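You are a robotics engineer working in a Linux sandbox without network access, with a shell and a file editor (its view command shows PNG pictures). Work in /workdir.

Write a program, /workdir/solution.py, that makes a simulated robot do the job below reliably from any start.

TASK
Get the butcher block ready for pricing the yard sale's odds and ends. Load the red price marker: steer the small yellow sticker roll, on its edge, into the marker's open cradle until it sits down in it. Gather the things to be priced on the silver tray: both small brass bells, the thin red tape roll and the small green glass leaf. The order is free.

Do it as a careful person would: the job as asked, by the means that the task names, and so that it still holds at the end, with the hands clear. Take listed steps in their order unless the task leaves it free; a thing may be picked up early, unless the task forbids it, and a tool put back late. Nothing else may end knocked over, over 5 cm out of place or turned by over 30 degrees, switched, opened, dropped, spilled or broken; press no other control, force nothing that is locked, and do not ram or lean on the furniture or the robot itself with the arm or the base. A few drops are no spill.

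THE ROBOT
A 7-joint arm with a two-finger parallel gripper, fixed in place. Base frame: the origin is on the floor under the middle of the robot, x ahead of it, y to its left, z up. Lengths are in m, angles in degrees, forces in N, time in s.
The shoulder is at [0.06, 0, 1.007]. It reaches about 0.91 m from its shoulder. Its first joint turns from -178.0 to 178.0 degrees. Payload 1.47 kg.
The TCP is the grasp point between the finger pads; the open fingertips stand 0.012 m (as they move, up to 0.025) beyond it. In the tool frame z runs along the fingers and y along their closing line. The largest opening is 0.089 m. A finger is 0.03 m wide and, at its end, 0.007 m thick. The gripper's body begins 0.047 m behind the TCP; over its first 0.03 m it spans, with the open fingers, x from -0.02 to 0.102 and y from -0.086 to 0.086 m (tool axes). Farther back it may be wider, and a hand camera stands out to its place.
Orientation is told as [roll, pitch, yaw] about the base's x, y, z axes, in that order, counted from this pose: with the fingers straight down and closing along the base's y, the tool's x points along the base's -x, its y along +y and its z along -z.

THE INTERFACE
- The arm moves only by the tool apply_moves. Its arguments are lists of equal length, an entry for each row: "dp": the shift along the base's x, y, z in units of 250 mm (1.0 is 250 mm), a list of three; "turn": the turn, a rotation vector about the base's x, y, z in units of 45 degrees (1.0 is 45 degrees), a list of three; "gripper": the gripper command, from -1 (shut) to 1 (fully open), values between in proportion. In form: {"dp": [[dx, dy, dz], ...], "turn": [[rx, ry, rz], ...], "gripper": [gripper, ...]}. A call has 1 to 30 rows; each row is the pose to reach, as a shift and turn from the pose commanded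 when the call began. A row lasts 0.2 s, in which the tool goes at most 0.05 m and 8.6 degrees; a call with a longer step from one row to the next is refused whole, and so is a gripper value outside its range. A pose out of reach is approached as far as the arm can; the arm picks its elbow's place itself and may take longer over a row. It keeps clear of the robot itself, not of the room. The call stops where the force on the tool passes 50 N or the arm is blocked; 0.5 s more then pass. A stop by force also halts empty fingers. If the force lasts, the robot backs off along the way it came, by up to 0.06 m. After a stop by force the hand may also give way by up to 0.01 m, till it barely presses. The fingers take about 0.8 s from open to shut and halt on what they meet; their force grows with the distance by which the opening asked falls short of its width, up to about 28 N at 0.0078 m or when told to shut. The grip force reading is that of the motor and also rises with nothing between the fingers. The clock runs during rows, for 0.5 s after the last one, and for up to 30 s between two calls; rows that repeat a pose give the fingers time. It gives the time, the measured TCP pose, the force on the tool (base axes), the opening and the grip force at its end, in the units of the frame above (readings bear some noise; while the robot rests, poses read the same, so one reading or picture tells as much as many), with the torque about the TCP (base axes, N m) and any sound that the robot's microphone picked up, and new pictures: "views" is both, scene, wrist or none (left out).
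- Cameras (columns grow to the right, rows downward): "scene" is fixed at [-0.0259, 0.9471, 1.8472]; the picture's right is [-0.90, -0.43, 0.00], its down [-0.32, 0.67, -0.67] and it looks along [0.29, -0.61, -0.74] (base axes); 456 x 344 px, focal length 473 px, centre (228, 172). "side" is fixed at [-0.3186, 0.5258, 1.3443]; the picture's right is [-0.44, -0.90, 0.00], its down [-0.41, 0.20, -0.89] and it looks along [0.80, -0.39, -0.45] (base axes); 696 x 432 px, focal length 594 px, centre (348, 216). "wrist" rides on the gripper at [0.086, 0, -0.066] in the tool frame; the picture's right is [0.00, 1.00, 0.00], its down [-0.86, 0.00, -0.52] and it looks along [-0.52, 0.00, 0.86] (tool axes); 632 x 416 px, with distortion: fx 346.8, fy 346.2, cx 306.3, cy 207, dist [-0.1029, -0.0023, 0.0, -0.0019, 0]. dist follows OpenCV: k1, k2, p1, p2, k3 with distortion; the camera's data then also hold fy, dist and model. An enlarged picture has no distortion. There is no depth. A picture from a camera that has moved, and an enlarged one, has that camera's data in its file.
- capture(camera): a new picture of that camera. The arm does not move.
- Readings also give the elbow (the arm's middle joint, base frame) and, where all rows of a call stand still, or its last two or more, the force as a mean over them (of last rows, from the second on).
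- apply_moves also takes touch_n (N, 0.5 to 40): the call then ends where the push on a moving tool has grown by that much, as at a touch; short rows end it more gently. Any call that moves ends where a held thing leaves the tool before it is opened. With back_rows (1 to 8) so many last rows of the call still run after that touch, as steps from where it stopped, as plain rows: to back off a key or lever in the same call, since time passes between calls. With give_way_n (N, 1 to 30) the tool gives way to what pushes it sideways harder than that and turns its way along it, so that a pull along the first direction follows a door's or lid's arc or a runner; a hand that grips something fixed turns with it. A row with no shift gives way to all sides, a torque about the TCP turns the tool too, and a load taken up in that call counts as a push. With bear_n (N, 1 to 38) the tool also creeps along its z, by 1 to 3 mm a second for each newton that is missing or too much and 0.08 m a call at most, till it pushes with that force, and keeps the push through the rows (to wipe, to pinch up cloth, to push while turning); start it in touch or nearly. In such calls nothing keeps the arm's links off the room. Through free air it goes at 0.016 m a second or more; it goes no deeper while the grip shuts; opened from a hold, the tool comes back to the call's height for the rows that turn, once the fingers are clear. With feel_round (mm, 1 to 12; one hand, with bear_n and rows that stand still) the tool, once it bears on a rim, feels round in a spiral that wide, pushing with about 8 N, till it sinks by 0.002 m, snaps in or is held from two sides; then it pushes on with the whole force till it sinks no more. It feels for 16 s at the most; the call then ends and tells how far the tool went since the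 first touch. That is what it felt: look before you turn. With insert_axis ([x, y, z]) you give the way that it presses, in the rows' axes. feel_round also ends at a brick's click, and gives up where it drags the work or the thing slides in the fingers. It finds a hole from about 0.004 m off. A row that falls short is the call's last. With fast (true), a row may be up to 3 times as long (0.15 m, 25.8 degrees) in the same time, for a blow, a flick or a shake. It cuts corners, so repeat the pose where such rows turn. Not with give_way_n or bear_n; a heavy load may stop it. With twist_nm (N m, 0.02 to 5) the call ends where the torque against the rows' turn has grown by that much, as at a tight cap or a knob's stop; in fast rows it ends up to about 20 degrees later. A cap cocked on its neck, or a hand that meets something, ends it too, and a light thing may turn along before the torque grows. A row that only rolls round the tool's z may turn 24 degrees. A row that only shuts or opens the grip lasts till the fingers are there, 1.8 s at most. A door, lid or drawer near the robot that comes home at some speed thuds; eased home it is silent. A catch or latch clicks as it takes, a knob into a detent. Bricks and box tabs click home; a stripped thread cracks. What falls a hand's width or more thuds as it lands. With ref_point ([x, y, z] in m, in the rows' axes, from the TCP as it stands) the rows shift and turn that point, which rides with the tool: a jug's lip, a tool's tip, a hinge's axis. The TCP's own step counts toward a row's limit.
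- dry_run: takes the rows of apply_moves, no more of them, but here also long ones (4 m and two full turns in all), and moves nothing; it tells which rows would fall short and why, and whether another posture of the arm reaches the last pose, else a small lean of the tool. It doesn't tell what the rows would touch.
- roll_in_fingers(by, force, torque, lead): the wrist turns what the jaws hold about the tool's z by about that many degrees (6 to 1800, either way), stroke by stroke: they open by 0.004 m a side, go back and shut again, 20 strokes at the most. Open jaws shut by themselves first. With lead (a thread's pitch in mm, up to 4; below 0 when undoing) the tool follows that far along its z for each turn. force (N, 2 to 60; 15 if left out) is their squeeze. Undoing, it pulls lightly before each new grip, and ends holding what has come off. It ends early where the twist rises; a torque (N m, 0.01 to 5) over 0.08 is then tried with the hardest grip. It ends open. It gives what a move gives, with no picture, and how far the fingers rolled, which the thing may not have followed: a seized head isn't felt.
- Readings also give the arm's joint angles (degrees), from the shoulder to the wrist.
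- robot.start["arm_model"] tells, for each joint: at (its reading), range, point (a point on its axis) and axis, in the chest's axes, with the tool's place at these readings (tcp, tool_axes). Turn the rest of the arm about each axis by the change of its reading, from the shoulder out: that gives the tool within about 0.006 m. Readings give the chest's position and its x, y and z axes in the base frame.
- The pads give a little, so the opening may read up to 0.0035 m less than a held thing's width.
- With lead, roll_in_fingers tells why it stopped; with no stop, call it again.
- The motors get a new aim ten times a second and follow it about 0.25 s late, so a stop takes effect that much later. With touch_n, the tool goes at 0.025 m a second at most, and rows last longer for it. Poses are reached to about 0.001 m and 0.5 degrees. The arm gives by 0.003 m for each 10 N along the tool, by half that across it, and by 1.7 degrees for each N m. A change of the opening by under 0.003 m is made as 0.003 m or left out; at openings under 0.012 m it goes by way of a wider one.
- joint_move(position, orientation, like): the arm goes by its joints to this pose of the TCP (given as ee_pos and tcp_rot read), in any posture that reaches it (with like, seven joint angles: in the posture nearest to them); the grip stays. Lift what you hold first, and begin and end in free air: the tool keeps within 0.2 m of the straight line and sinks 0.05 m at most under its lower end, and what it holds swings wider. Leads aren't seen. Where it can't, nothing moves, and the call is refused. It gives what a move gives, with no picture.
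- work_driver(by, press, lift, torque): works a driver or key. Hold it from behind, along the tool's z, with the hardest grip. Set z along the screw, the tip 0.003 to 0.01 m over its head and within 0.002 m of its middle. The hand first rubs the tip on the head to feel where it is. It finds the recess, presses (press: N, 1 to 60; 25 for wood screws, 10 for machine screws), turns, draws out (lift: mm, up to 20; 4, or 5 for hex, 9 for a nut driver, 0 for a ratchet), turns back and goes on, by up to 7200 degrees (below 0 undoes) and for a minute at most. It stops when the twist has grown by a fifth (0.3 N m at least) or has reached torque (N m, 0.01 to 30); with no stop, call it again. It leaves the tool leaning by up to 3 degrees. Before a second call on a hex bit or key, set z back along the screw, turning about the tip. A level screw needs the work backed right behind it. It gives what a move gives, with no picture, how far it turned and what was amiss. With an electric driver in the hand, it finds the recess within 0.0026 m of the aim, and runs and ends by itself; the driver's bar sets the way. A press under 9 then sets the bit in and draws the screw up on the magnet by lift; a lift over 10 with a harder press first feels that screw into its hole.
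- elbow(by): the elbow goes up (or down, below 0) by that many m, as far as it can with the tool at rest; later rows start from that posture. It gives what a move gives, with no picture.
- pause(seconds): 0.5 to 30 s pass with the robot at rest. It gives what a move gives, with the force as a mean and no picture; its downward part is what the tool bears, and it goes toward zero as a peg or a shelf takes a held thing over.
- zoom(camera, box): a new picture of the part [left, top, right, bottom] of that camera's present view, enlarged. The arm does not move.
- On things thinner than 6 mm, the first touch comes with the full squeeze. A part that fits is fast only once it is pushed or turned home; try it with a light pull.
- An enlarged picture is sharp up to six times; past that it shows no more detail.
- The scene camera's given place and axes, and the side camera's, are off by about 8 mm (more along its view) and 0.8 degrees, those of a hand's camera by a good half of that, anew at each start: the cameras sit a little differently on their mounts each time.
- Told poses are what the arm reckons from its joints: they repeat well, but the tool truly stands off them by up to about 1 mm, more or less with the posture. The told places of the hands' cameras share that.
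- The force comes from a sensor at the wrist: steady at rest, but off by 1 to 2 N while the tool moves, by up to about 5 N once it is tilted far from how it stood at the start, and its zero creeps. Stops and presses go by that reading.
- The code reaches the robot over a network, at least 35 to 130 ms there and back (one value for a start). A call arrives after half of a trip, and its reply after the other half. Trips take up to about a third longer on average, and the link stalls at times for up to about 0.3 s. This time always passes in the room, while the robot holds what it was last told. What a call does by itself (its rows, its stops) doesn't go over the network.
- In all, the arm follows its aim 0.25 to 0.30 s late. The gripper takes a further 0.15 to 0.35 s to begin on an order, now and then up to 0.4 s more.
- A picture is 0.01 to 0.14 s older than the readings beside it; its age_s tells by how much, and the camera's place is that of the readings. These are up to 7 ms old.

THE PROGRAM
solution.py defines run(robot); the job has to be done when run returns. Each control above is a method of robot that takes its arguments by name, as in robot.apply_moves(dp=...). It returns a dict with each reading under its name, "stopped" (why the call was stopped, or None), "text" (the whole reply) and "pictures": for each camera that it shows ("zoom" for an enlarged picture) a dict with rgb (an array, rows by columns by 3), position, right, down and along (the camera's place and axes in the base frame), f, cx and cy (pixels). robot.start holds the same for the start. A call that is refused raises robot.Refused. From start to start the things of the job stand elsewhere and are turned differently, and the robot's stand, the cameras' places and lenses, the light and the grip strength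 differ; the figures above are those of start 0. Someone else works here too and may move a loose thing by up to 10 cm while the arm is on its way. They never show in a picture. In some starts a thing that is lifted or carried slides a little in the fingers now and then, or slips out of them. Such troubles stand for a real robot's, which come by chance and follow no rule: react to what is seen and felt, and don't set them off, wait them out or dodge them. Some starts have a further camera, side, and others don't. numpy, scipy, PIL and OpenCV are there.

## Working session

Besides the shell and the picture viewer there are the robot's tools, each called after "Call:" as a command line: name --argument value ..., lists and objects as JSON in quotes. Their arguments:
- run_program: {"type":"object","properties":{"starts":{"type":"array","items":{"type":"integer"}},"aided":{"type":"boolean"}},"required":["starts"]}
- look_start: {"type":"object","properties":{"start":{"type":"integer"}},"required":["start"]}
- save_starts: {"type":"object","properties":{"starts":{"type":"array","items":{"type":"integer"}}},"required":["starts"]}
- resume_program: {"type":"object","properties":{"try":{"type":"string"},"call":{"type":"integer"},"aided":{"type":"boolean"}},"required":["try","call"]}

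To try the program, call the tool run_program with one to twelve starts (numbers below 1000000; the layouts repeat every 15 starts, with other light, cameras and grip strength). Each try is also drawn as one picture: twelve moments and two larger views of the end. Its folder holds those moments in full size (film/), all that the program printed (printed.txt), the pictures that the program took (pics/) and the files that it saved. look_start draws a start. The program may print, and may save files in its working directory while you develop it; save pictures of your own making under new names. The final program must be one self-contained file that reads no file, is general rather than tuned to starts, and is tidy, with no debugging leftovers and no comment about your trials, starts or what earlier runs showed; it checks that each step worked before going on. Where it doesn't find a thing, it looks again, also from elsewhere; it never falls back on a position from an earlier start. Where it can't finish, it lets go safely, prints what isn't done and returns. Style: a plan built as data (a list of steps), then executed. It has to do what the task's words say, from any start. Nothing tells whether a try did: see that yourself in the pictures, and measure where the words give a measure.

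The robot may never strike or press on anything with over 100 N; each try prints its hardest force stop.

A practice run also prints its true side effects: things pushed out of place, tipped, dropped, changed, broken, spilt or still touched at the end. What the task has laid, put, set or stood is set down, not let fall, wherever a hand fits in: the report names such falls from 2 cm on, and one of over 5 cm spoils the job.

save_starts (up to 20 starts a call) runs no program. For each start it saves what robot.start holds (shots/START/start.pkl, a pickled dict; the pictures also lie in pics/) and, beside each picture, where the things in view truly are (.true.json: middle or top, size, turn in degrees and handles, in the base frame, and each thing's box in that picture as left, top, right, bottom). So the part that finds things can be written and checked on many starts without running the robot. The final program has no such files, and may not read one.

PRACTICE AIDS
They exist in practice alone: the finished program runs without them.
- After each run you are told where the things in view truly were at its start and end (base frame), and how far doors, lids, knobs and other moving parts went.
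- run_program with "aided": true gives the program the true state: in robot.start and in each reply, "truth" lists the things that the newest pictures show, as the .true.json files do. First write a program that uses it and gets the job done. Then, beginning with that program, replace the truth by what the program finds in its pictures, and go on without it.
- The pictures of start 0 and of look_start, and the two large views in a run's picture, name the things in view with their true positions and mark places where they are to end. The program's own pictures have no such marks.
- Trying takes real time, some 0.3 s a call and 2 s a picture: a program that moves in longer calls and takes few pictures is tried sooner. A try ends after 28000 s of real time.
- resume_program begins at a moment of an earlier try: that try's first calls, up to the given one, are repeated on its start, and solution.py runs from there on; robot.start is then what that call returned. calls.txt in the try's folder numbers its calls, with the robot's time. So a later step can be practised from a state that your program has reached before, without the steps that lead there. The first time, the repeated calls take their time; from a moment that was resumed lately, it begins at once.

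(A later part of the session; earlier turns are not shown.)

Call:
run_program --starts '[76,78,79,80,81,82,83,85,86,87,88,89]'

```text
start 76: the program ran to its end; ended at 320 s after 156 calls; force stops 0; side effects: tape on the floor; tape was pushed out of place; tape was dropped, not set down; picture: runs/012_start76/film.png
truly, at the start (base frame, m): price sticker roll middle [0.39, 0.26, 0.833], turned 0.0 degrees; price marker cradle top [0.28, 0.229, 0.854], turned 0.0 degrees; electrical tape roll middle [0.347, 0.001, 0.895], turned 0.0 degrees; silver tray middle [0.36, 0.41, 0.811], turned 0.0 degrees; small brass bell middle [0.533, 0.381, 0.819], turned 164.0 degrees; small brass bell middle [0.65, 0.115, 0.819], turned 14.0 degrees; leaf suncatcher middle [0.725, -0.065, 0.812], turned 30.0 degrees; wavy table lamp middle [0.528, 0.176, 1.14], turned 0.0 degrees; packing tape roll middle [0.345, 0.006, 0.865], turned 40.0 degrees; masking tape roll middle [0.343, 0.004, 0.823], turned 0.0 degrees; price marker plunger middle [0.28, 0.16, 0.901], slid to -0.0 (shut 0.0, open 0.014); price marker middle [0.28, 0.172, 0.842], turned 0.0 degrees; hanging rod middle [0.55, 0.078, 0.809], turned 3.0 degrees; bird suncatcher middle [0.597, 0.007, 0.812], turned 20.0 degrees; price dial middle [0.22, 0.18, 0.847], turned to 0.0 degrees (shut 0.0, open 140.0); stained glass panel middle [0.575, -0.008, 0.807], turned -4.0 degrees
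truly, at the end (base frame, m): price sticker roll middle [0.281, 0.232, 0.883], turned 0.0 degrees; price marker cradle top [0.28, 0.229, 0.854], turned 0.0 degrees; electrical tape roll middle [0.309, 0.412, 0.816], turned -56.0 degrees; silver tray middle [0.361, 0.41, 0.811], turned 0.0 degrees; small brass bell middle [0.437, 0.453, 0.824], turned -168.0 degrees; small brass bell middle [0.383, 0.455, 0.824], turned -17.0 degrees; leaf suncatcher middle [0.412, 0.387, 0.812], turned -45.0 degrees; price marker plunger middle [0.28, 0.16, 0.901], slid to -0.0 (shut 0.0, open 0.014); wavy table lamp middle [0.528, 0.176, 1.14], turned 0.0 degrees; price dial middle [0.22, 0.18, 0.847], turned to 0.0 degrees (shut 0.0, open 140.0); price marker middle [0.28, 0.172, 0.842], turned 0.0 degrees
truly, parts that move: price marker plunger slides from 0 (shut) to 14 (open) mm: -0 at the start, -0 to -0 on the way, -0 at the end; price dial turns from 0 (shut) to 140 (open) degrees: 0 at the start, 0 to 0 on the way, 0 at the end
#156 done: the marker is loaded and the things to be priced are on the tray

start 78: the program ran to its end; ended at 328 s after 155 calls; force stops 0; side effects: none; picture: runs/012_start78/film.png
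truly, at the start (base frame, m): price sticker roll middle [0.44, 0.31, 0.833], turned 0.0 degrees; price marker cradle top [0.33, 0.279, 0.854], turned 0.0 degrees; electrical tape roll middle [0.397, 0.051, 0.895], turned 0.0 degrees; silver tray middle [0.382, 0.487, 0.811], turned 5.0 degrees; small brass bell middle [0.569, 0.458, 0.819], turned 115.0 degrees; small brass bell middle [0.7, 0.165, 0.819], turned 14.0 degrees; leaf suncatcher middle [0.775, -0.015, 0.812], turned 30.0 degrees; price marker plunger middle [0.33, 0.21, 0.901], slid to -0.0 (shut 0.0, open 0.014); wavy table lamp middle [0.578, 0.226, 1.14], turned 0.0 degrees; price marker middle [0.33, 0.222, 0.842], turned 0.0 degrees; price dial middle [0.27, 0.23, 0.847], turned to 0.0 degrees (shut 0.0, open 140.0); packing tape roll middle [0.395, 0.056, 0.865], turned 40.0 degrees; masking tape roll middle [0.393, 0.054, 0.823], turned 0.0 degrees; hanging rod middle [0.6, 0.128, 0.809], turned 3.0 degrees; clock box middle [0.699, 0.341, 0.862], turned 62.0 degrees; bird suncatcher middle [0.647, 0.057, 0.812], turned 20.0 degrees
truly, at the end (base frame, m): price sticker roll middle [0.331, 0.28, 0.883], turned -1.0 degrees; price marker cradle top [0.33, 0.279, 0.854], turned 0.0 degrees; electrical tape roll middle [0.334, 0.482, 0.816], turned -72.0 degrees; silver tray middle [0.382, 0.487, 0.811], turned 5.0 degrees; small brass bell middle [0.447, 0.536, 0.824], turned 90.0 degrees; small brass bell middle [0.398, 0.522, 0.824], turned -86.0 degrees; leaf suncatcher middle [0.442, 0.464, 0.812], turned 170.0 degrees; price marker plunger middle [0.33, 0.21, 0.901], slid to -0.0 (shut 0.0, open 0.014); price dial middle [0.27, 0.23, 0.847], turned to 0.0 degrees (shut 0.0, open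 140.0); price marker middle [0.33, 0.222, 0.842], turned 0.0 degrees; wavy table lamp middle [0.578, 0.226, 1.14], turned 0.0 degrees
truly, parts that move: price marker plunger slides from 0 (shut) to 14 (open) mm: -0 at the start, -0 to -0 on the way, -0 at the end; price dial turns from 0 (shut) to 140 (open) degrees: 0 at the start, 0 to 0 on the way, 0 at the end
#155 done: the marker is loaded and the things to be priced are on the tray

start 79: the program ran to its end; ended at 325 s after 151 calls; force stops 0; side effects: none; picture: runs/012_start79/film.png
truly, at the start (base frame, m): price sticker roll middle [0.39, 0.31, 0.833], turned 0.0 degrees; price marker cradle top [0.28, 0.279, 0.854], turned 0.0 degrees; electrical tape roll middle [0.347, 0.051, 0.895], turned 0.0 degrees; silver tray middle [0.36, 0.46, 0.811], turned 0.0 degrees; small brass bell middle [0.534, 0.452, 0.819], turned 6.0 degrees; small brass bell middle [0.65, 0.165, 0.819], turned 14.0 degrees; leaf suncatcher middle [0.725, -0.015, 0.812], turned 30.0 degrees; wavy table lamp middle [0.528, 0.226, 1.14], turned 0.0 degrees; price marker plunger middle [0.28, 0.21, 0.901], slid to -0.0 (shut 0.0, open 0.014); packing tape roll middle [0.345, 0.056, 0.865], turned 40.0 degrees; price dial middle [0.22, 0.23, 0.847], turned to 0.0 degrees (shut 0.0, open 140.0); price marker middle [0.28, 0.222, 0.842], turned 0.0 degrees; masking tape roll middle [0.343, 0.054, 0.823], turned 0.0 degrees; hanging rod middle [0.55, 0.128, 0.809], turned 3.0 degrees
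truly, at the end (base frame, m): price sticker roll middle [0.281, 0.276, 0.883], turned 0.0 degrees; price marker cradle top [0.28, 0.279, 0.854], turned 0.0 degrees; electrical tape roll middle [0.312, 0.461, 0.816], turned -32.0 degrees; silver tray middle [0.36, 0.46, 0.811], turned 0.0 degrees; small brass bell middle [0.38, 0.505, 0.824], turned 170.0 degrees; small brass bell middle [0.431, 0.504, 0.824], turned -31.0 degrees; leaf suncatcher middle [0.408, 0.435, 0.812], turned 26.0 degrees; price marker plunger middle [0.28, 0.21, 0.901], slid to -0.0 (shut 0.0, open 0.014); wavy table lamp middle [0.528, 0.226, 1.14], turned 0.0 degrees; price dial middle [0.22, 0.23, 0.847], turned to 0.0 degrees (shut 0.0, open 140.0); price marker middle [0.28, 0.222, 0.842], turned 0.0 degrees; packing tape roll middle [0.345, 0.056, 0.865], turned 40.0 degrees
truly, parts that move: price marker plunger slides from 0 (shut) to 14 (open) mm: -0 at the start, -0 to -0 on the way, -0 at the end; price dial turns from 0 (shut) to 140 (open) degrees: 0 at the start, 0 to 0 on the way, 0 at the end
#151 done: the marker is loaded and the things to be priced are on the tray

start 80: the program ran to its end; ended at 356 s after 162 calls; force stops 0; side effects: none; picture: runs/012_start80/film.png
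truly, at the start (base frame, m): price sticker roll middle [0.39, 0.26, 0.833], turned 0.0 degrees; price marker cradle top [0.28, 0.229, 0.854], turned 0.0 degrees; electrical tape roll middle [0.347, 0.001, 0.895], turned 0.0 degrees; silver tray middle [0.36, 0.41, 0.811], turned 0.0 degrees; small brass bell middle [0.666, 0.437, 0.819], turned -88.0 degrees; small brass bell middle [0.65, 0.115, 0.819], turned 14.0 degrees; leaf suncatcher middle [0.725, -0.065, 0.812], turned 30.0 degrees; wavy table lamp middle [0.528, 0.176, 1.14], turned 0.0 degrees; price marker plunger middle [0.28, 0.16, 0.901], slid to -0.0 (shut 0.0, open 0.014); price marker middle [0.28, 0.172, 0.842], turned 0.0 degrees; price dial middle [0.22, 0.18, 0.847], turned to 0.0 degrees (shut 0.0, open 140.0); clock box middle [0.649, 0.291, 0.862], turned 62.0 degrees
truly, at the end (base frame, m): price sticker roll middle [0.281, 0.232, 0.883], turned 0.0 degrees; price marker cradle top [0.28, 0.229, 0.854], turned 0.0 degrees; electrical tape roll middle [0.311, 0.409, 0.816], turned -75.0 degrees; silver tray middle [0.36, 0.41, 0.811], turned 0.0 degrees; small brass bell middle [0.43, 0.445, 0.824], turned -43.0 degrees; small brass bell middle [0.379, 0.453, 0.824], turned -1.0 degrees; leaf suncatcher middle [0.415, 0.382, 0.812], turned 165.0 degrees; price marker plunger middle [0.28, 0.16, 0.901], slid to -0.0 (shut 0.0, open 0.014); wavy table lamp middle [0.528, 0.176, 1.14], turned 0.0 degrees; price dial middle [0.22, 0.18, 0.847], turned to 0.0 degrees (shut 0.0, open 140.0); price marker middle [0.28, 0.172, 0.842], turned 0.0 degrees
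truly, parts that move: price marker plunger slides from 0 (shut) to 14 (open) mm: -0 at the start, -0 to -0 on the way, -0 at the end; price dial turns from 0 (shut) to 140 (open) degrees: 0 at the start, 0 to 0 on the way, 0 at the end
#162 done: the marker is loaded and the things to be priced are on the tray

start 81: the program ran to its end; ended at 414 s after 166 calls; force stops 0; side effects: none; picture: runs/012_start81/film.png
truly, at the start (base frame, m): price sticker roll middle [0.56, 0.01, 0.833], turned -90.0 degrees; price marker cradle top [0.529, 0.12, 0.854], turned -90.0 degrees; electrical tape roll middle [0.302, 0.053, 0.895], turned -90.0 degrees; silver tray middle [0.71, 0.04, 0.811], turned -90.0 degrees; small brass bell middle [0.746, -0.341, 0.819], turned 121.0 degrees; small brass bell middle [0.415, -0.25, 0.819], turned -76.0 degrees; leaf suncatcher middle [0.235, -0.325, 0.812], turned -60.0 degrees; price marker plunger middle [0.46, 0.12, 0.901], slid to -0.0 (shut 0.0, open 0.014); packing tape roll middle [0.306, 0.055, 0.865], turned -50.0 degrees; wavy table lamp middle [0.476, -0.128, 1.14], turned -90.0 degrees; price dial middle [0.48, 0.18, 0.847], turned to 0.0 degrees (shut 0.0, open 140.0); price marker middle [0.472, 0.12, 0.842], turned -90.0 degrees; masking tape roll middle [0.304, 0.057, 0.823], turned -90.0 degrees; hanging rod middle [0.378, -0.15, 0.809], turned -87.0 degrees
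truly, at the end (base frame, m): price sticker roll middle [0.532, 0.119, 0.883], turned -90.0 degrees; price marker cradle top [0.529, 0.12, 0.854], turned -90.0 degrees; electrical tape roll middle [0.709, -0.006, 0.816], turned -43.0 degrees; silver tray middle [0.71, 0.04, 0.811], turned -90.0 degrees; small brass bell middle [0.666, 0.111, 0.824], turned 91.0 degrees; small brass bell middle [0.668, 0.062, 0.824], turned -88.0 degrees; leaf suncatcher middle [0.737, 0.098, 0.812], turned -89.0 degrees; price marker plunger middle [0.46, 0.12, 0.901], slid to -0.0 (shut 0.0, open 0.014); price dial middle [0.48, 0.18, 0.847], turned to 0.0 degrees (shut 0.0, open 140.0); price marker middle [0.472, 0.12, 0.842], turned -90.0 degrees; wavy table lamp middle [0.476, -0.128, 1.14], turned -90.0 degrees; packing tape roll middle [0.306, 0.055, 0.865], turned -50.0 degrees; masking tape roll middle [0.304, 0.057, 0.823], turned -90.0 degrees
truly, parts that move: price marker plunger slides from 0 (shut) to 14 (open) mm: -0 at the start, -0 to -0 on the way, -0 at the end; price dial turns from 0 (shut) to 140 (open) degrees: 0 at the start, 0 to 0 on the way, 0 at the end
#166 done: the marker is loaded and the things to be priced are on the tray

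start 82: the program ran to its end; ended at 335 s after 157 calls; force stops 0; side effects: none; picture: runs/012_start82/film.png
truly, at the start (base frame, m): price sticker roll middle [0.39, 0.26, 0.833], turned 0.0 degrees; price marker cradle top [0.28, 0.229, 0.854], turned 0.0 degrees; electrical tape roll middle [0.347, 0.001, 0.895], turned 0.0 degrees; silver tray middle [0.36, 0.41, 0.811], turned 0.0 degrees; small brass bell middle [0.55, 0.471, 0.819], turned -44.0 degrees; small brass bell middle [0.65, 0.115, 0.819], turned 14.0 degrees; leaf suncatcher middle [0.725, -0.065, 0.812], turned 30.0 degrees; wavy table lamp middle [0.528, 0.176, 1.14], turned 0.0 degrees; price marker plunger middle [0.28, 0.16, 0.901], slid to -0.0 (shut 0.0, open 0.014); packing tape roll middle [0.345, 0.006, 0.865], turned 40.0 degrees; masking tape roll middle [0.343, 0.004, 0.823], turned 0.0 degrees; price marker middle [0.28, 0.172, 0.842], turned 0.0 degrees; price dial middle [0.22, 0.18, 0.847], turned to 0.0 degrees (shut 0.0, open 140.0); hanging rod middle [0.55, 0.078, 0.809], turned 3.0 degrees; bird suncatcher middle [0.597, 0.007, 0.812], turned 20.0 degrees
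truly, at the end (base frame, m): price sticker roll middle [0.282, 0.232, 0.883], turned 0.0 degrees; price marker cradle top [0.28, 0.229, 0.854], turned 0.0 degrees; electrical tape roll middle [0.313, 0.409, 0.816], turned -78.0 degrees; silver tray middle [0.36, 0.41, 0.811], turned 0.0 degrees; small brass bell middle [0.382, 0.445, 0.824], turned 31.0 degrees; small brass bell middle [0.432, 0.453, 0.824], turned -2.0 degrees; leaf suncatcher middle [0.418, 0.383, 0.812], turned 165.0 degrees; price marker plunger middle [0.28, 0.16, 0.901], slid to -0.0 (shut 0.0, open 0.014); wavy table lamp middle [0.528, 0.176, 1.14], turned 0.0 degrees; price dial middle [0.22, 0.18, 0.847], turned to 0.0 degrees (shut 0.0, open 140.0); price marker middle [0.28, 0.172, 0.842], turned 0.0 degrees
truly, parts that move: price marker plunger slides from 0 (shut) to 14 (open) mm: -0 at the start, -0 to -0 on the way, -0 at the end; price dial turns from 0 (shut) to 140 (open) degrees: 0 at the start, 0 to 0 on the way, 0 at the end
#157 done: the marker is loaded and the things to be priced are on the tray

start 83: the program ran to its end; ended at 358 s after 157 calls; force stops 0; side effects: none; picture: runs/012_start83/film.png
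truly, at the start (base frame, m): price sticker roll middle [0.39, 0.21, 0.833], turned 0.0 degrees; price marker cradle top [0.28, 0.179, 0.854], turned 0.0 degrees; electrical tape roll middle [0.347, -0.049, 0.895], turned 0.0 degrees; silver tray middle [0.36, 0.36, 0.811], turned 0.0 degrees; small brass bell middle [0.585, 0.431, 0.819], turned 55.0 degrees; small brass bell middle [0.65, 0.065, 0.819], turned 14.0 degrees; leaf suncatcher middle [0.725, -0.115, 0.812], turned 30.0 degrees; wavy table lamp middle [0.528, 0.126, 1.14], turned 0.0 degrees; packing tape roll middle [0.345, -0.044, 0.865], turned 40.0 degrees; price marker plunger middle [0.28, 0.11, 0.901], slid to -0.0 (shut 0.0, open 0.014); masking tape roll middle [0.343, -0.046, 0.823], turned 0.0 degrees; price marker middle [0.28, 0.122, 0.842], turned 0.0 degrees; hanging rod middle [0.55, 0.028, 0.809], turned 3.0 degrees; price dial middle [0.22, 0.13, 0.847], turned to 0.0 degrees (shut 0.0, open 140.0); bird suncatcher middle [0.597, -0.043, 0.812], turned 20.0 degrees; stained glass panel middle [0.575, -0.058, 0.807], turned -4.0 degrees
truly, at the end (base frame, m): price sticker roll middle [0.281, 0.182, 0.883], turned 0.0 degrees; price marker cradle top [0.28, 0.179, 0.854], turned 0.0 degrees; electrical tape roll middle [0.312, 0.36, 0.816], turned -16.0 degrees; silver tray middle [0.36, 0.36, 0.811], turned 0.0 degrees; small brass bell middle [0.38, 0.403, 0.824], turned 99.0 degrees; small brass bell middle [0.433, 0.403, 0.824], turned -17.0 degrees; leaf suncatcher middle [0.407, 0.331, 0.812], turned 44.0 degrees; wavy table lamp middle [0.528, 0.126, 1.14], turned 0.0 degrees; clock box middle [0.649, 0.241, 0.862], turned 62.0 degrees; price marker plunger middle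 [0.28, 0.11, 0.901], slid to -0.0 (shut 0.0, open 0.014); price marker middle [0.28, 0.122, 0.842], turned 0.0 degrees; price dial middle [0.22, 0.13, 0.847], turned to 0.0 degrees (shut 0.0, open 140.0)
truly, parts that move: price marker plunger slides from 0 (shut) to 14 (open) mm: -0 at the start, -0 to -0 on the way, -0 at the end; price dial turns from 0 (shut) to 140 (open) degrees: 0 at the start, 0 to 0 on the way, 0 at the end
#157 done: the marker is loaded and the things to be priced are on the tray

start 85: the program ran to its end; ended at 528 s after 235 calls; force stops 1, the hardest at 50 N; side effects: suncatcher leaf on the floor; suncatcher leaf was dropped, not set down; picture: runs/012_start85/film.png
truly, at the start (base frame, m): price sticker roll middle [0.39, 0.21, 0.833], turned 0.0 degrees; price marker cradle top [0.28, 0.179, 0.854], turned 0.0 degrees; electrical tape roll middle [0.347, -0.049, 0.895], turned 0.0 degrees; silver tray middle [0.397, 0.384, 0.811], turned -7.0 degrees; small brass bell middle [0.588, 0.415, 0.819], turned -156.0 degrees; small brass bell middle [0.65, 0.065, 0.819], turned 14.0 degrees; leaf suncatcher middle [0.725, -0.115, 0.812], turned 30.0 degrees; wavy table lamp middle [0.528, 0.126, 1.14], turned 0.0 degrees; price marker plunger middle [0.28, 0.11, 0.901], slid to -0.0 (shut 0.0, open 0.014); price marker middle [0.28, 0.122, 0.842], turned 0.0 degrees; price dial middle [0.22, 0.13, 0.847], turned to 0.0 degrees (shut 0.0, open 140.0); packing tape roll middle [0.345, -0.044, 0.865], turned 40.0 degrees; masking tape roll middle [0.343, -0.046, 0.823], turned 0.0 degrees; hanging rod middle [0.55, 0.028, 0.809], turned 3.0 degrees
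truly, at the end (base frame, m): price sticker roll middle [0.281, 0.182, 0.882], turned 0.0 degrees; price marker cradle top [0.28, 0.179, 0.854], turned 0.0 degrees; electrical tape roll middle [0.447, 0.376, 0.816], turned -80.0 degrees; silver tray middle [0.397, 0.384, 0.811], turned -6.0 degrees; small brass bell middle [0.331, 0.347, 0.824], turned 33.0 degrees; small brass bell middle [0.375, 0.352, 0.824], turned -79.0 degrees; leaf suncatcher middle [0.463, -0.463, 0.002], turned -92.0 degrees; price marker plunger middle [0.28, 0.11, 0.901], slid to -0.0 (shut 0.0, open 0.014); price dial middle [0.22, 0.13, 0.847], turned to 0.0 degrees (shut 0.0, open 140.0); price marker middle [0.28, 0.122, 0.842], turned 0.0 degrees; wavy table lamp middle [0.528, 0.126, 1.14], turned 0.0 degrees
truly, parts that move: price marker plunger slides from 0 (shut) to 14 (open) mm: -0 at the start, -0 to -0 on the way, -0 at the end; price dial turns from 0 (shut) to 140 (open) degrees: 0 at the start, 0 to 0 on the way, 0 at the end
#138 #138 stopped in row 4: the held thing left the tool; the commanded pose is now the measured one
#138 glass leaf: a move was stopped (stopped in row 4: the held thing left the tool; the commanded pose is now the measured one)
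#139 LOST glass leaf [ 0.6452 -0.1201  0.8667]
#139 glass leaf: the glass leaf is no longer in the fingers
#151 #151 stopped in row 2: the force on the tool passed its limit at 50 N (the readings are from after the stop); the commanded pose is now the measured one
#153 glass leaf: the fingers shut to 0 mm on the glass leaf
#165 glass leaf: the fingers shut to 0 mm on the glass leaf
#174 glass leaf: the fingers shut to 0 mm on the glass leaf
#177 LOST glass leaf [ 0.7533 -0.1391  0.81  ]
#203 glass leaf: the glass leaf is nowhere to be seen
#213 glass leaf: the glass leaf is nowhere to be seen
#224 glass leaf: the glass leaf is nowhere to be seen
#235 not done: the glass leaf has not been seen to rest in the tray

start 86: the program ran to its end; ended at 320 s after 150 calls; force stops 0; side effects: tape was pushed out of place; picture: runs/012_start86/film.png
truly, at the start (base frame, m): price sticker roll middle [0.44, 0.21, 0.833], turned 0.0 degrees; price marker cradle top [0.33, 0.179, 0.854], turned 0.0 degrees; electrical tape roll middle [0.397, -0.049, 0.895], turned 0.0 degrees; silver tray middle [0.41, 0.36, 0.811], turned 0.0 degrees; small brass bell middle [0.641, 0.414, 0.819], turned 30.0 degrees; small brass bell middle [0.7, 0.065, 0.819], turned 14.0 degrees; leaf suncatcher middle [0.775, -0.115, 0.812], turned 30.0 degrees; price marker plunger middle [0.33, 0.11, 0.901], slid to -0.0 (shut 0.0, open 0.014); wavy table lamp middle [0.578, 0.126, 1.14], turned 0.0 degrees; packing tape roll middle [0.395, -0.044, 0.865], turned 40.0 degrees; masking tape roll middle [0.393, -0.046, 0.823], turned 0.0 degrees; price marker middle [0.33, 0.122, 0.842], turned 0.0 degrees; price dial middle [0.27, 0.13, 0.847], turned to 0.0 degrees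 (shut 0.0, open 140.0); hanging rod middle [0.6, 0.028, 0.809], turned 3.0 degrees; bird suncatcher middle [0.647, -0.043, 0.812], turned 20.0 degrees; stained glass panel middle [0.625, -0.058, 0.807], turned -4.0 degrees
truly, at the end (base frame, m): price sticker roll middle [0.332, 0.182, 0.883], turned 0.0 degrees; price marker cradle top [0.33, 0.179, 0.854], turned 0.0 degrees; electrical tape roll middle [0.36, 0.362, 0.816], turned -179.0 degrees; silver tray middle [0.41, 0.36, 0.811], turned 0.0 degrees; small brass bell middle [0.471, 0.404, 0.824], turned 15.0 degrees; small brass bell middle [0.429, 0.395, 0.824], turned -91.0 degrees; leaf suncatcher middle [0.457, 0.331, 0.812], turned 45.0 degrees; price marker plunger middle [0.33, 0.11, 0.901], slid to -0.0 (shut 0.0, open 0.014); wavy table lamp middle [0.578, 0.126, 1.14], turned 0.0 degrees; price dial middle [0.27, 0.13, 0.847], turned to 0.0 degrees (shut 0.0, open 140.0); price marker middle [0.33, 0.122, 0.842], turned 0.0 degrees
truly, parts that move: price marker plunger slides from 0 (shut) to 14 (open) mm: -0 at the start, -0 to -0 on the way, -0 at the end; price dial turns from 0 (shut) to 140 (open) degrees: 0 at the start, 0 to 0 on the way, 0 at the end
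#150 done: the marker is loaded and the things to be priced are on the tray

start 87: the program ran to its end; ended at 334 s after 162 calls; force stops 0; side effects: none; picture: runs/012_start87/film.png
truly, at the start (base frame, m): price sticker roll middle [0.39, 0.21, 0.833], turned 0.0 degrees; price marker cradle top [0.28, 0.179, 0.854], turned 0.0 degrees; electrical tape roll middle [0.347, -0.049, 0.895], turned 0.0 degrees; silver tray middle [0.36, 0.36, 0.811], turned 0.0 degrees; small brass bell middle [0.531, 0.358, 0.819], turned 96.0 degrees; small brass bell middle [0.65, 0.065, 0.819], turned 14.0 degrees; leaf suncatcher middle [0.725, -0.115, 0.812], turned 30.0 degrees; price marker plunger middle [0.28, 0.11, 0.901], slid to -0.0 (shut 0.0, open 0.014); wavy table lamp middle [0.528, 0.126, 1.14], turned 0.0 degrees; packing tape roll middle [0.345, -0.044, 0.865], turned 40.0 degrees; price marker middle [0.28, 0.122, 0.842], turned 0.0 degrees; price dial middle [0.22, 0.13, 0.847], turned to 0.0 degrees (shut 0.0, open 140.0); masking tape roll middle [0.343, -0.046, 0.823], turned 0.0 degrees; hanging rod middle [0.55, 0.028, 0.809], turned 3.0 degrees; bird suncatcher middle [0.597, -0.043, 0.812], turned 20.0 degrees; stained glass panel middle [0.575, -0.058, 0.807], turned -4.0 degrees
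truly, at the end (base frame, m): price sticker roll middle [0.279, 0.182, 0.883], turned 0.0 degrees; price marker cradle top [0.28, 0.179, 0.854], turned 0.0 degrees; electrical tape roll middle [0.312, 0.36, 0.816], turned 3.0 degrees; silver tray middle [0.36, 0.36, 0.811], turned 0.0 degrees; small brass bell middle [0.423, 0.395, 0.824], turned 66.0 degrees; small brass bell middle [0.379, 0.395, 0.824], turned -106.0 degrees; leaf suncatcher middle [0.408, 0.339, 0.812], turned -46.0 degrees; wavy table lamp middle [0.528, 0.126, 1.14], turned 0.0 degrees; clock box middle [0.649, 0.241, 0.862], turned 62.0 degrees; price marker plunger middle [0.28, 0.11, 0.901], slid to -0.0 (shut 0.0, open 0.014); price marker middle [0.28, 0.122, 0.842], turned 0.0 degrees; price dial middle [0.22, 0.13, 0.847], turned to 0.0 degrees (shut 0.0, open 140.0)
truly, parts that move: price marker plunger slides from 0 (shut) to 14 (open) mm: -0 at the start, -0 to -0 on the way, -0 at the end; price dial turns from 0 (shut) to 140 (open) degrees: 0 at the start, 0 to 0 on the way, 0 at the end
#162 done: the marker is loaded and the things to be priced are on the tray

start 88: the program ran to its end; ended at 314 s after 151 calls; force stops 0; side effects: none; picture: runs/012_start88/film.png
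truly, at the start (base frame, m): price sticker roll middle [0.44, 0.26, 0.833], turned 0.0 degrees; price marker cradle top [0.33, 0.229, 0.854], turned 0.0 degrees; electrical tape roll middle [0.397, 0.001, 0.895], turned 0.0 degrees; silver tray middle [0.41, 0.41, 0.811], turned 0.0 degrees; small brass bell middle [0.563, 0.441, 0.819], turned -51.0 degrees; small brass bell middle [0.7, 0.115, 0.819], turned 14.0 degrees; leaf suncatcher middle [0.775, -0.065, 0.812], turned 30.0 degrees; wavy table lamp middle [0.578, 0.176, 1.14], turned 0.0 degrees; price marker plunger middle [0.33, 0.16, 0.901], slid to -0.0 (shut 0.0, open 0.014); packing tape roll middle [0.395, 0.006, 0.865], turned 40.0 degrees; price marker middle [0.33, 0.172, 0.842], turned 0.0 degrees; price dial middle [0.27, 0.18, 0.847], turned to 0.0 degrees (shut 0.0, open 140.0); masking tape roll middle [0.393, 0.004, 0.823], turned 0.0 degrees; hanging rod middle [0.6, 0.078, 0.809], turned 3.0 degrees; bird suncatcher middle [0.647, 0.007, 0.812], turned 20.0 degrees
truly, at the end (base frame, m): price sticker roll middle [0.332, 0.232, 0.883], turned 0.0 degrees; price marker cradle top [0.33, 0.229, 0.854], turned 0.0 degrees; electrical tape roll middle [0.365, 0.41, 0.816], turned -63.0 degrees; silver tray middle [0.41, 0.41, 0.811], turned 0.0 degrees; small brass bell middle [0.43, 0.455, 0.824], turned -126.0 degrees; small brass bell middle [0.481, 0.445, 0.824], turned -91.0 degrees; leaf suncatcher middle [0.459, 0.379, 0.812], turned 60.0 degrees; price marker plunger middle [0.33, 0.16, 0.901], slid to -0.0 (shut 0.0, open 0.014); wavy table lamp middle [0.578, 0.176, 1.14], turned 0.0 degrees; price dial middle [0.27, 0.18, 0.847], turned to 0.0 degrees (shut 0.0, open 140.0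); price marker middle [0.33, 0.172, 0.842], turned 0.0 degrees; packing tape roll middle [0.395, 0.006, 0.865], turned 40.0 degrees; clock box middle [0.699, 0.291, 0.862], turned 62.0 degrees
truly, parts that move: price marker plunger slides from 0 (shut) to 14 (open) mm: -0 at the start, -0 to -0 on the way, -0 at the end; price dial turns from 0 (shut) to 140 (open) degrees: 0 at the start, 0 to 0 on the way, 0 at the end
#151 done: the marker is loaded and the things to be priced are on the tray

start 89: the program ran to its end; ended at 360 s after 171 calls; force stops 0; side effects: none; picture: runs/012_start89/film.png
truly, at the start (base frame, m): price sticker roll middle [0.44, 0.26, 0.833], turned 0.0 degrees; price marker cradle top [0.33, 0.229, 0.854], turned 0.0 degrees; electrical tape roll middle [0.397, 0.001, 0.895], turned 0.0 degrees; silver tray middle [0.465, 0.446, 0.811], turned -178.0 degrees; small brass bell middle [0.723, 0.444, 0.819], turned 106.0 degrees; small brass bell middle [0.7, 0.115, 0.819], turned 14.0 degrees; leaf suncatcher middle [0.775, -0.065, 0.812], turned 30.0 degrees; price marker plunger middle [0.33, 0.16, 0.901], slid to -0.0 (shut 0.0, open 0.014); wavy table lamp middle [0.578, 0.176, 1.14], turned 0.0 degrees; packing tape roll middle [0.395, 0.006, 0.865], turned 40.0 degrees; price marker middle [0.33, 0.172, 0.842], turned 0.0 degrees; price dial middle [0.27, 0.18, 0.847], turned to 0.0 degrees (shut 0.0, open 140.0); masking tape roll middle [0.393, 0.004, 0.823], turned 0.0 degrees; hanging rod middle [0.6, 0.078, 0.809], turned 3.0 degrees; bird suncatcher middle [0.647, 0.007, 0.812], turned 20.0 degrees; stained glass panel middle [0.625, -0.008, 0.807], turned -4.0 degrees
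truly, at the end (base frame, m): price sticker roll middle [0.331, 0.232, 0.883], turned 0.0 degrees; price marker cradle top [0.33, 0.229, 0.854], turned 0.0 degrees; electrical tape roll middle [0.419, 0.443, 0.816], turned -75.0 degrees; silver tray middle [0.465, 0.446, 0.811], turned -178.0 degrees; small brass bell middle [0.535, 0.49, 0.824], turned 169.0 degrees; small brass bell middle [0.485, 0.489, 0.824], turned -149.0 degrees; leaf suncatcher middle [0.525, 0.42, 0.812], turned 167.0 degrees; price marker plunger middle [0.33, 0.16, 0.901], slid to -0.0 (shut 0.0, open 0.014); price dial middle [0.27, 0.18, 0.847], turned to 0.0 degrees (shut 0.0, open 140.0); price marker middle [0.33, 0.172, 0.842], turned 0.0 degrees; wavy table lamp middle [0.578, 0.176, 1.14], turned 0.0 degrees
truly, parts that move: price marker plunger slides from 0 (shut) to 14 (open) mm: -0 at the start, -0 to -0 on the way, -0 at the end; price dial turns from 0 (shut) to 140 (open) degrees: 0 at the start, 0 to 0 on the way, 0 at the end
#171 done: the marker is loaded and the things to be priced are on the tray
```

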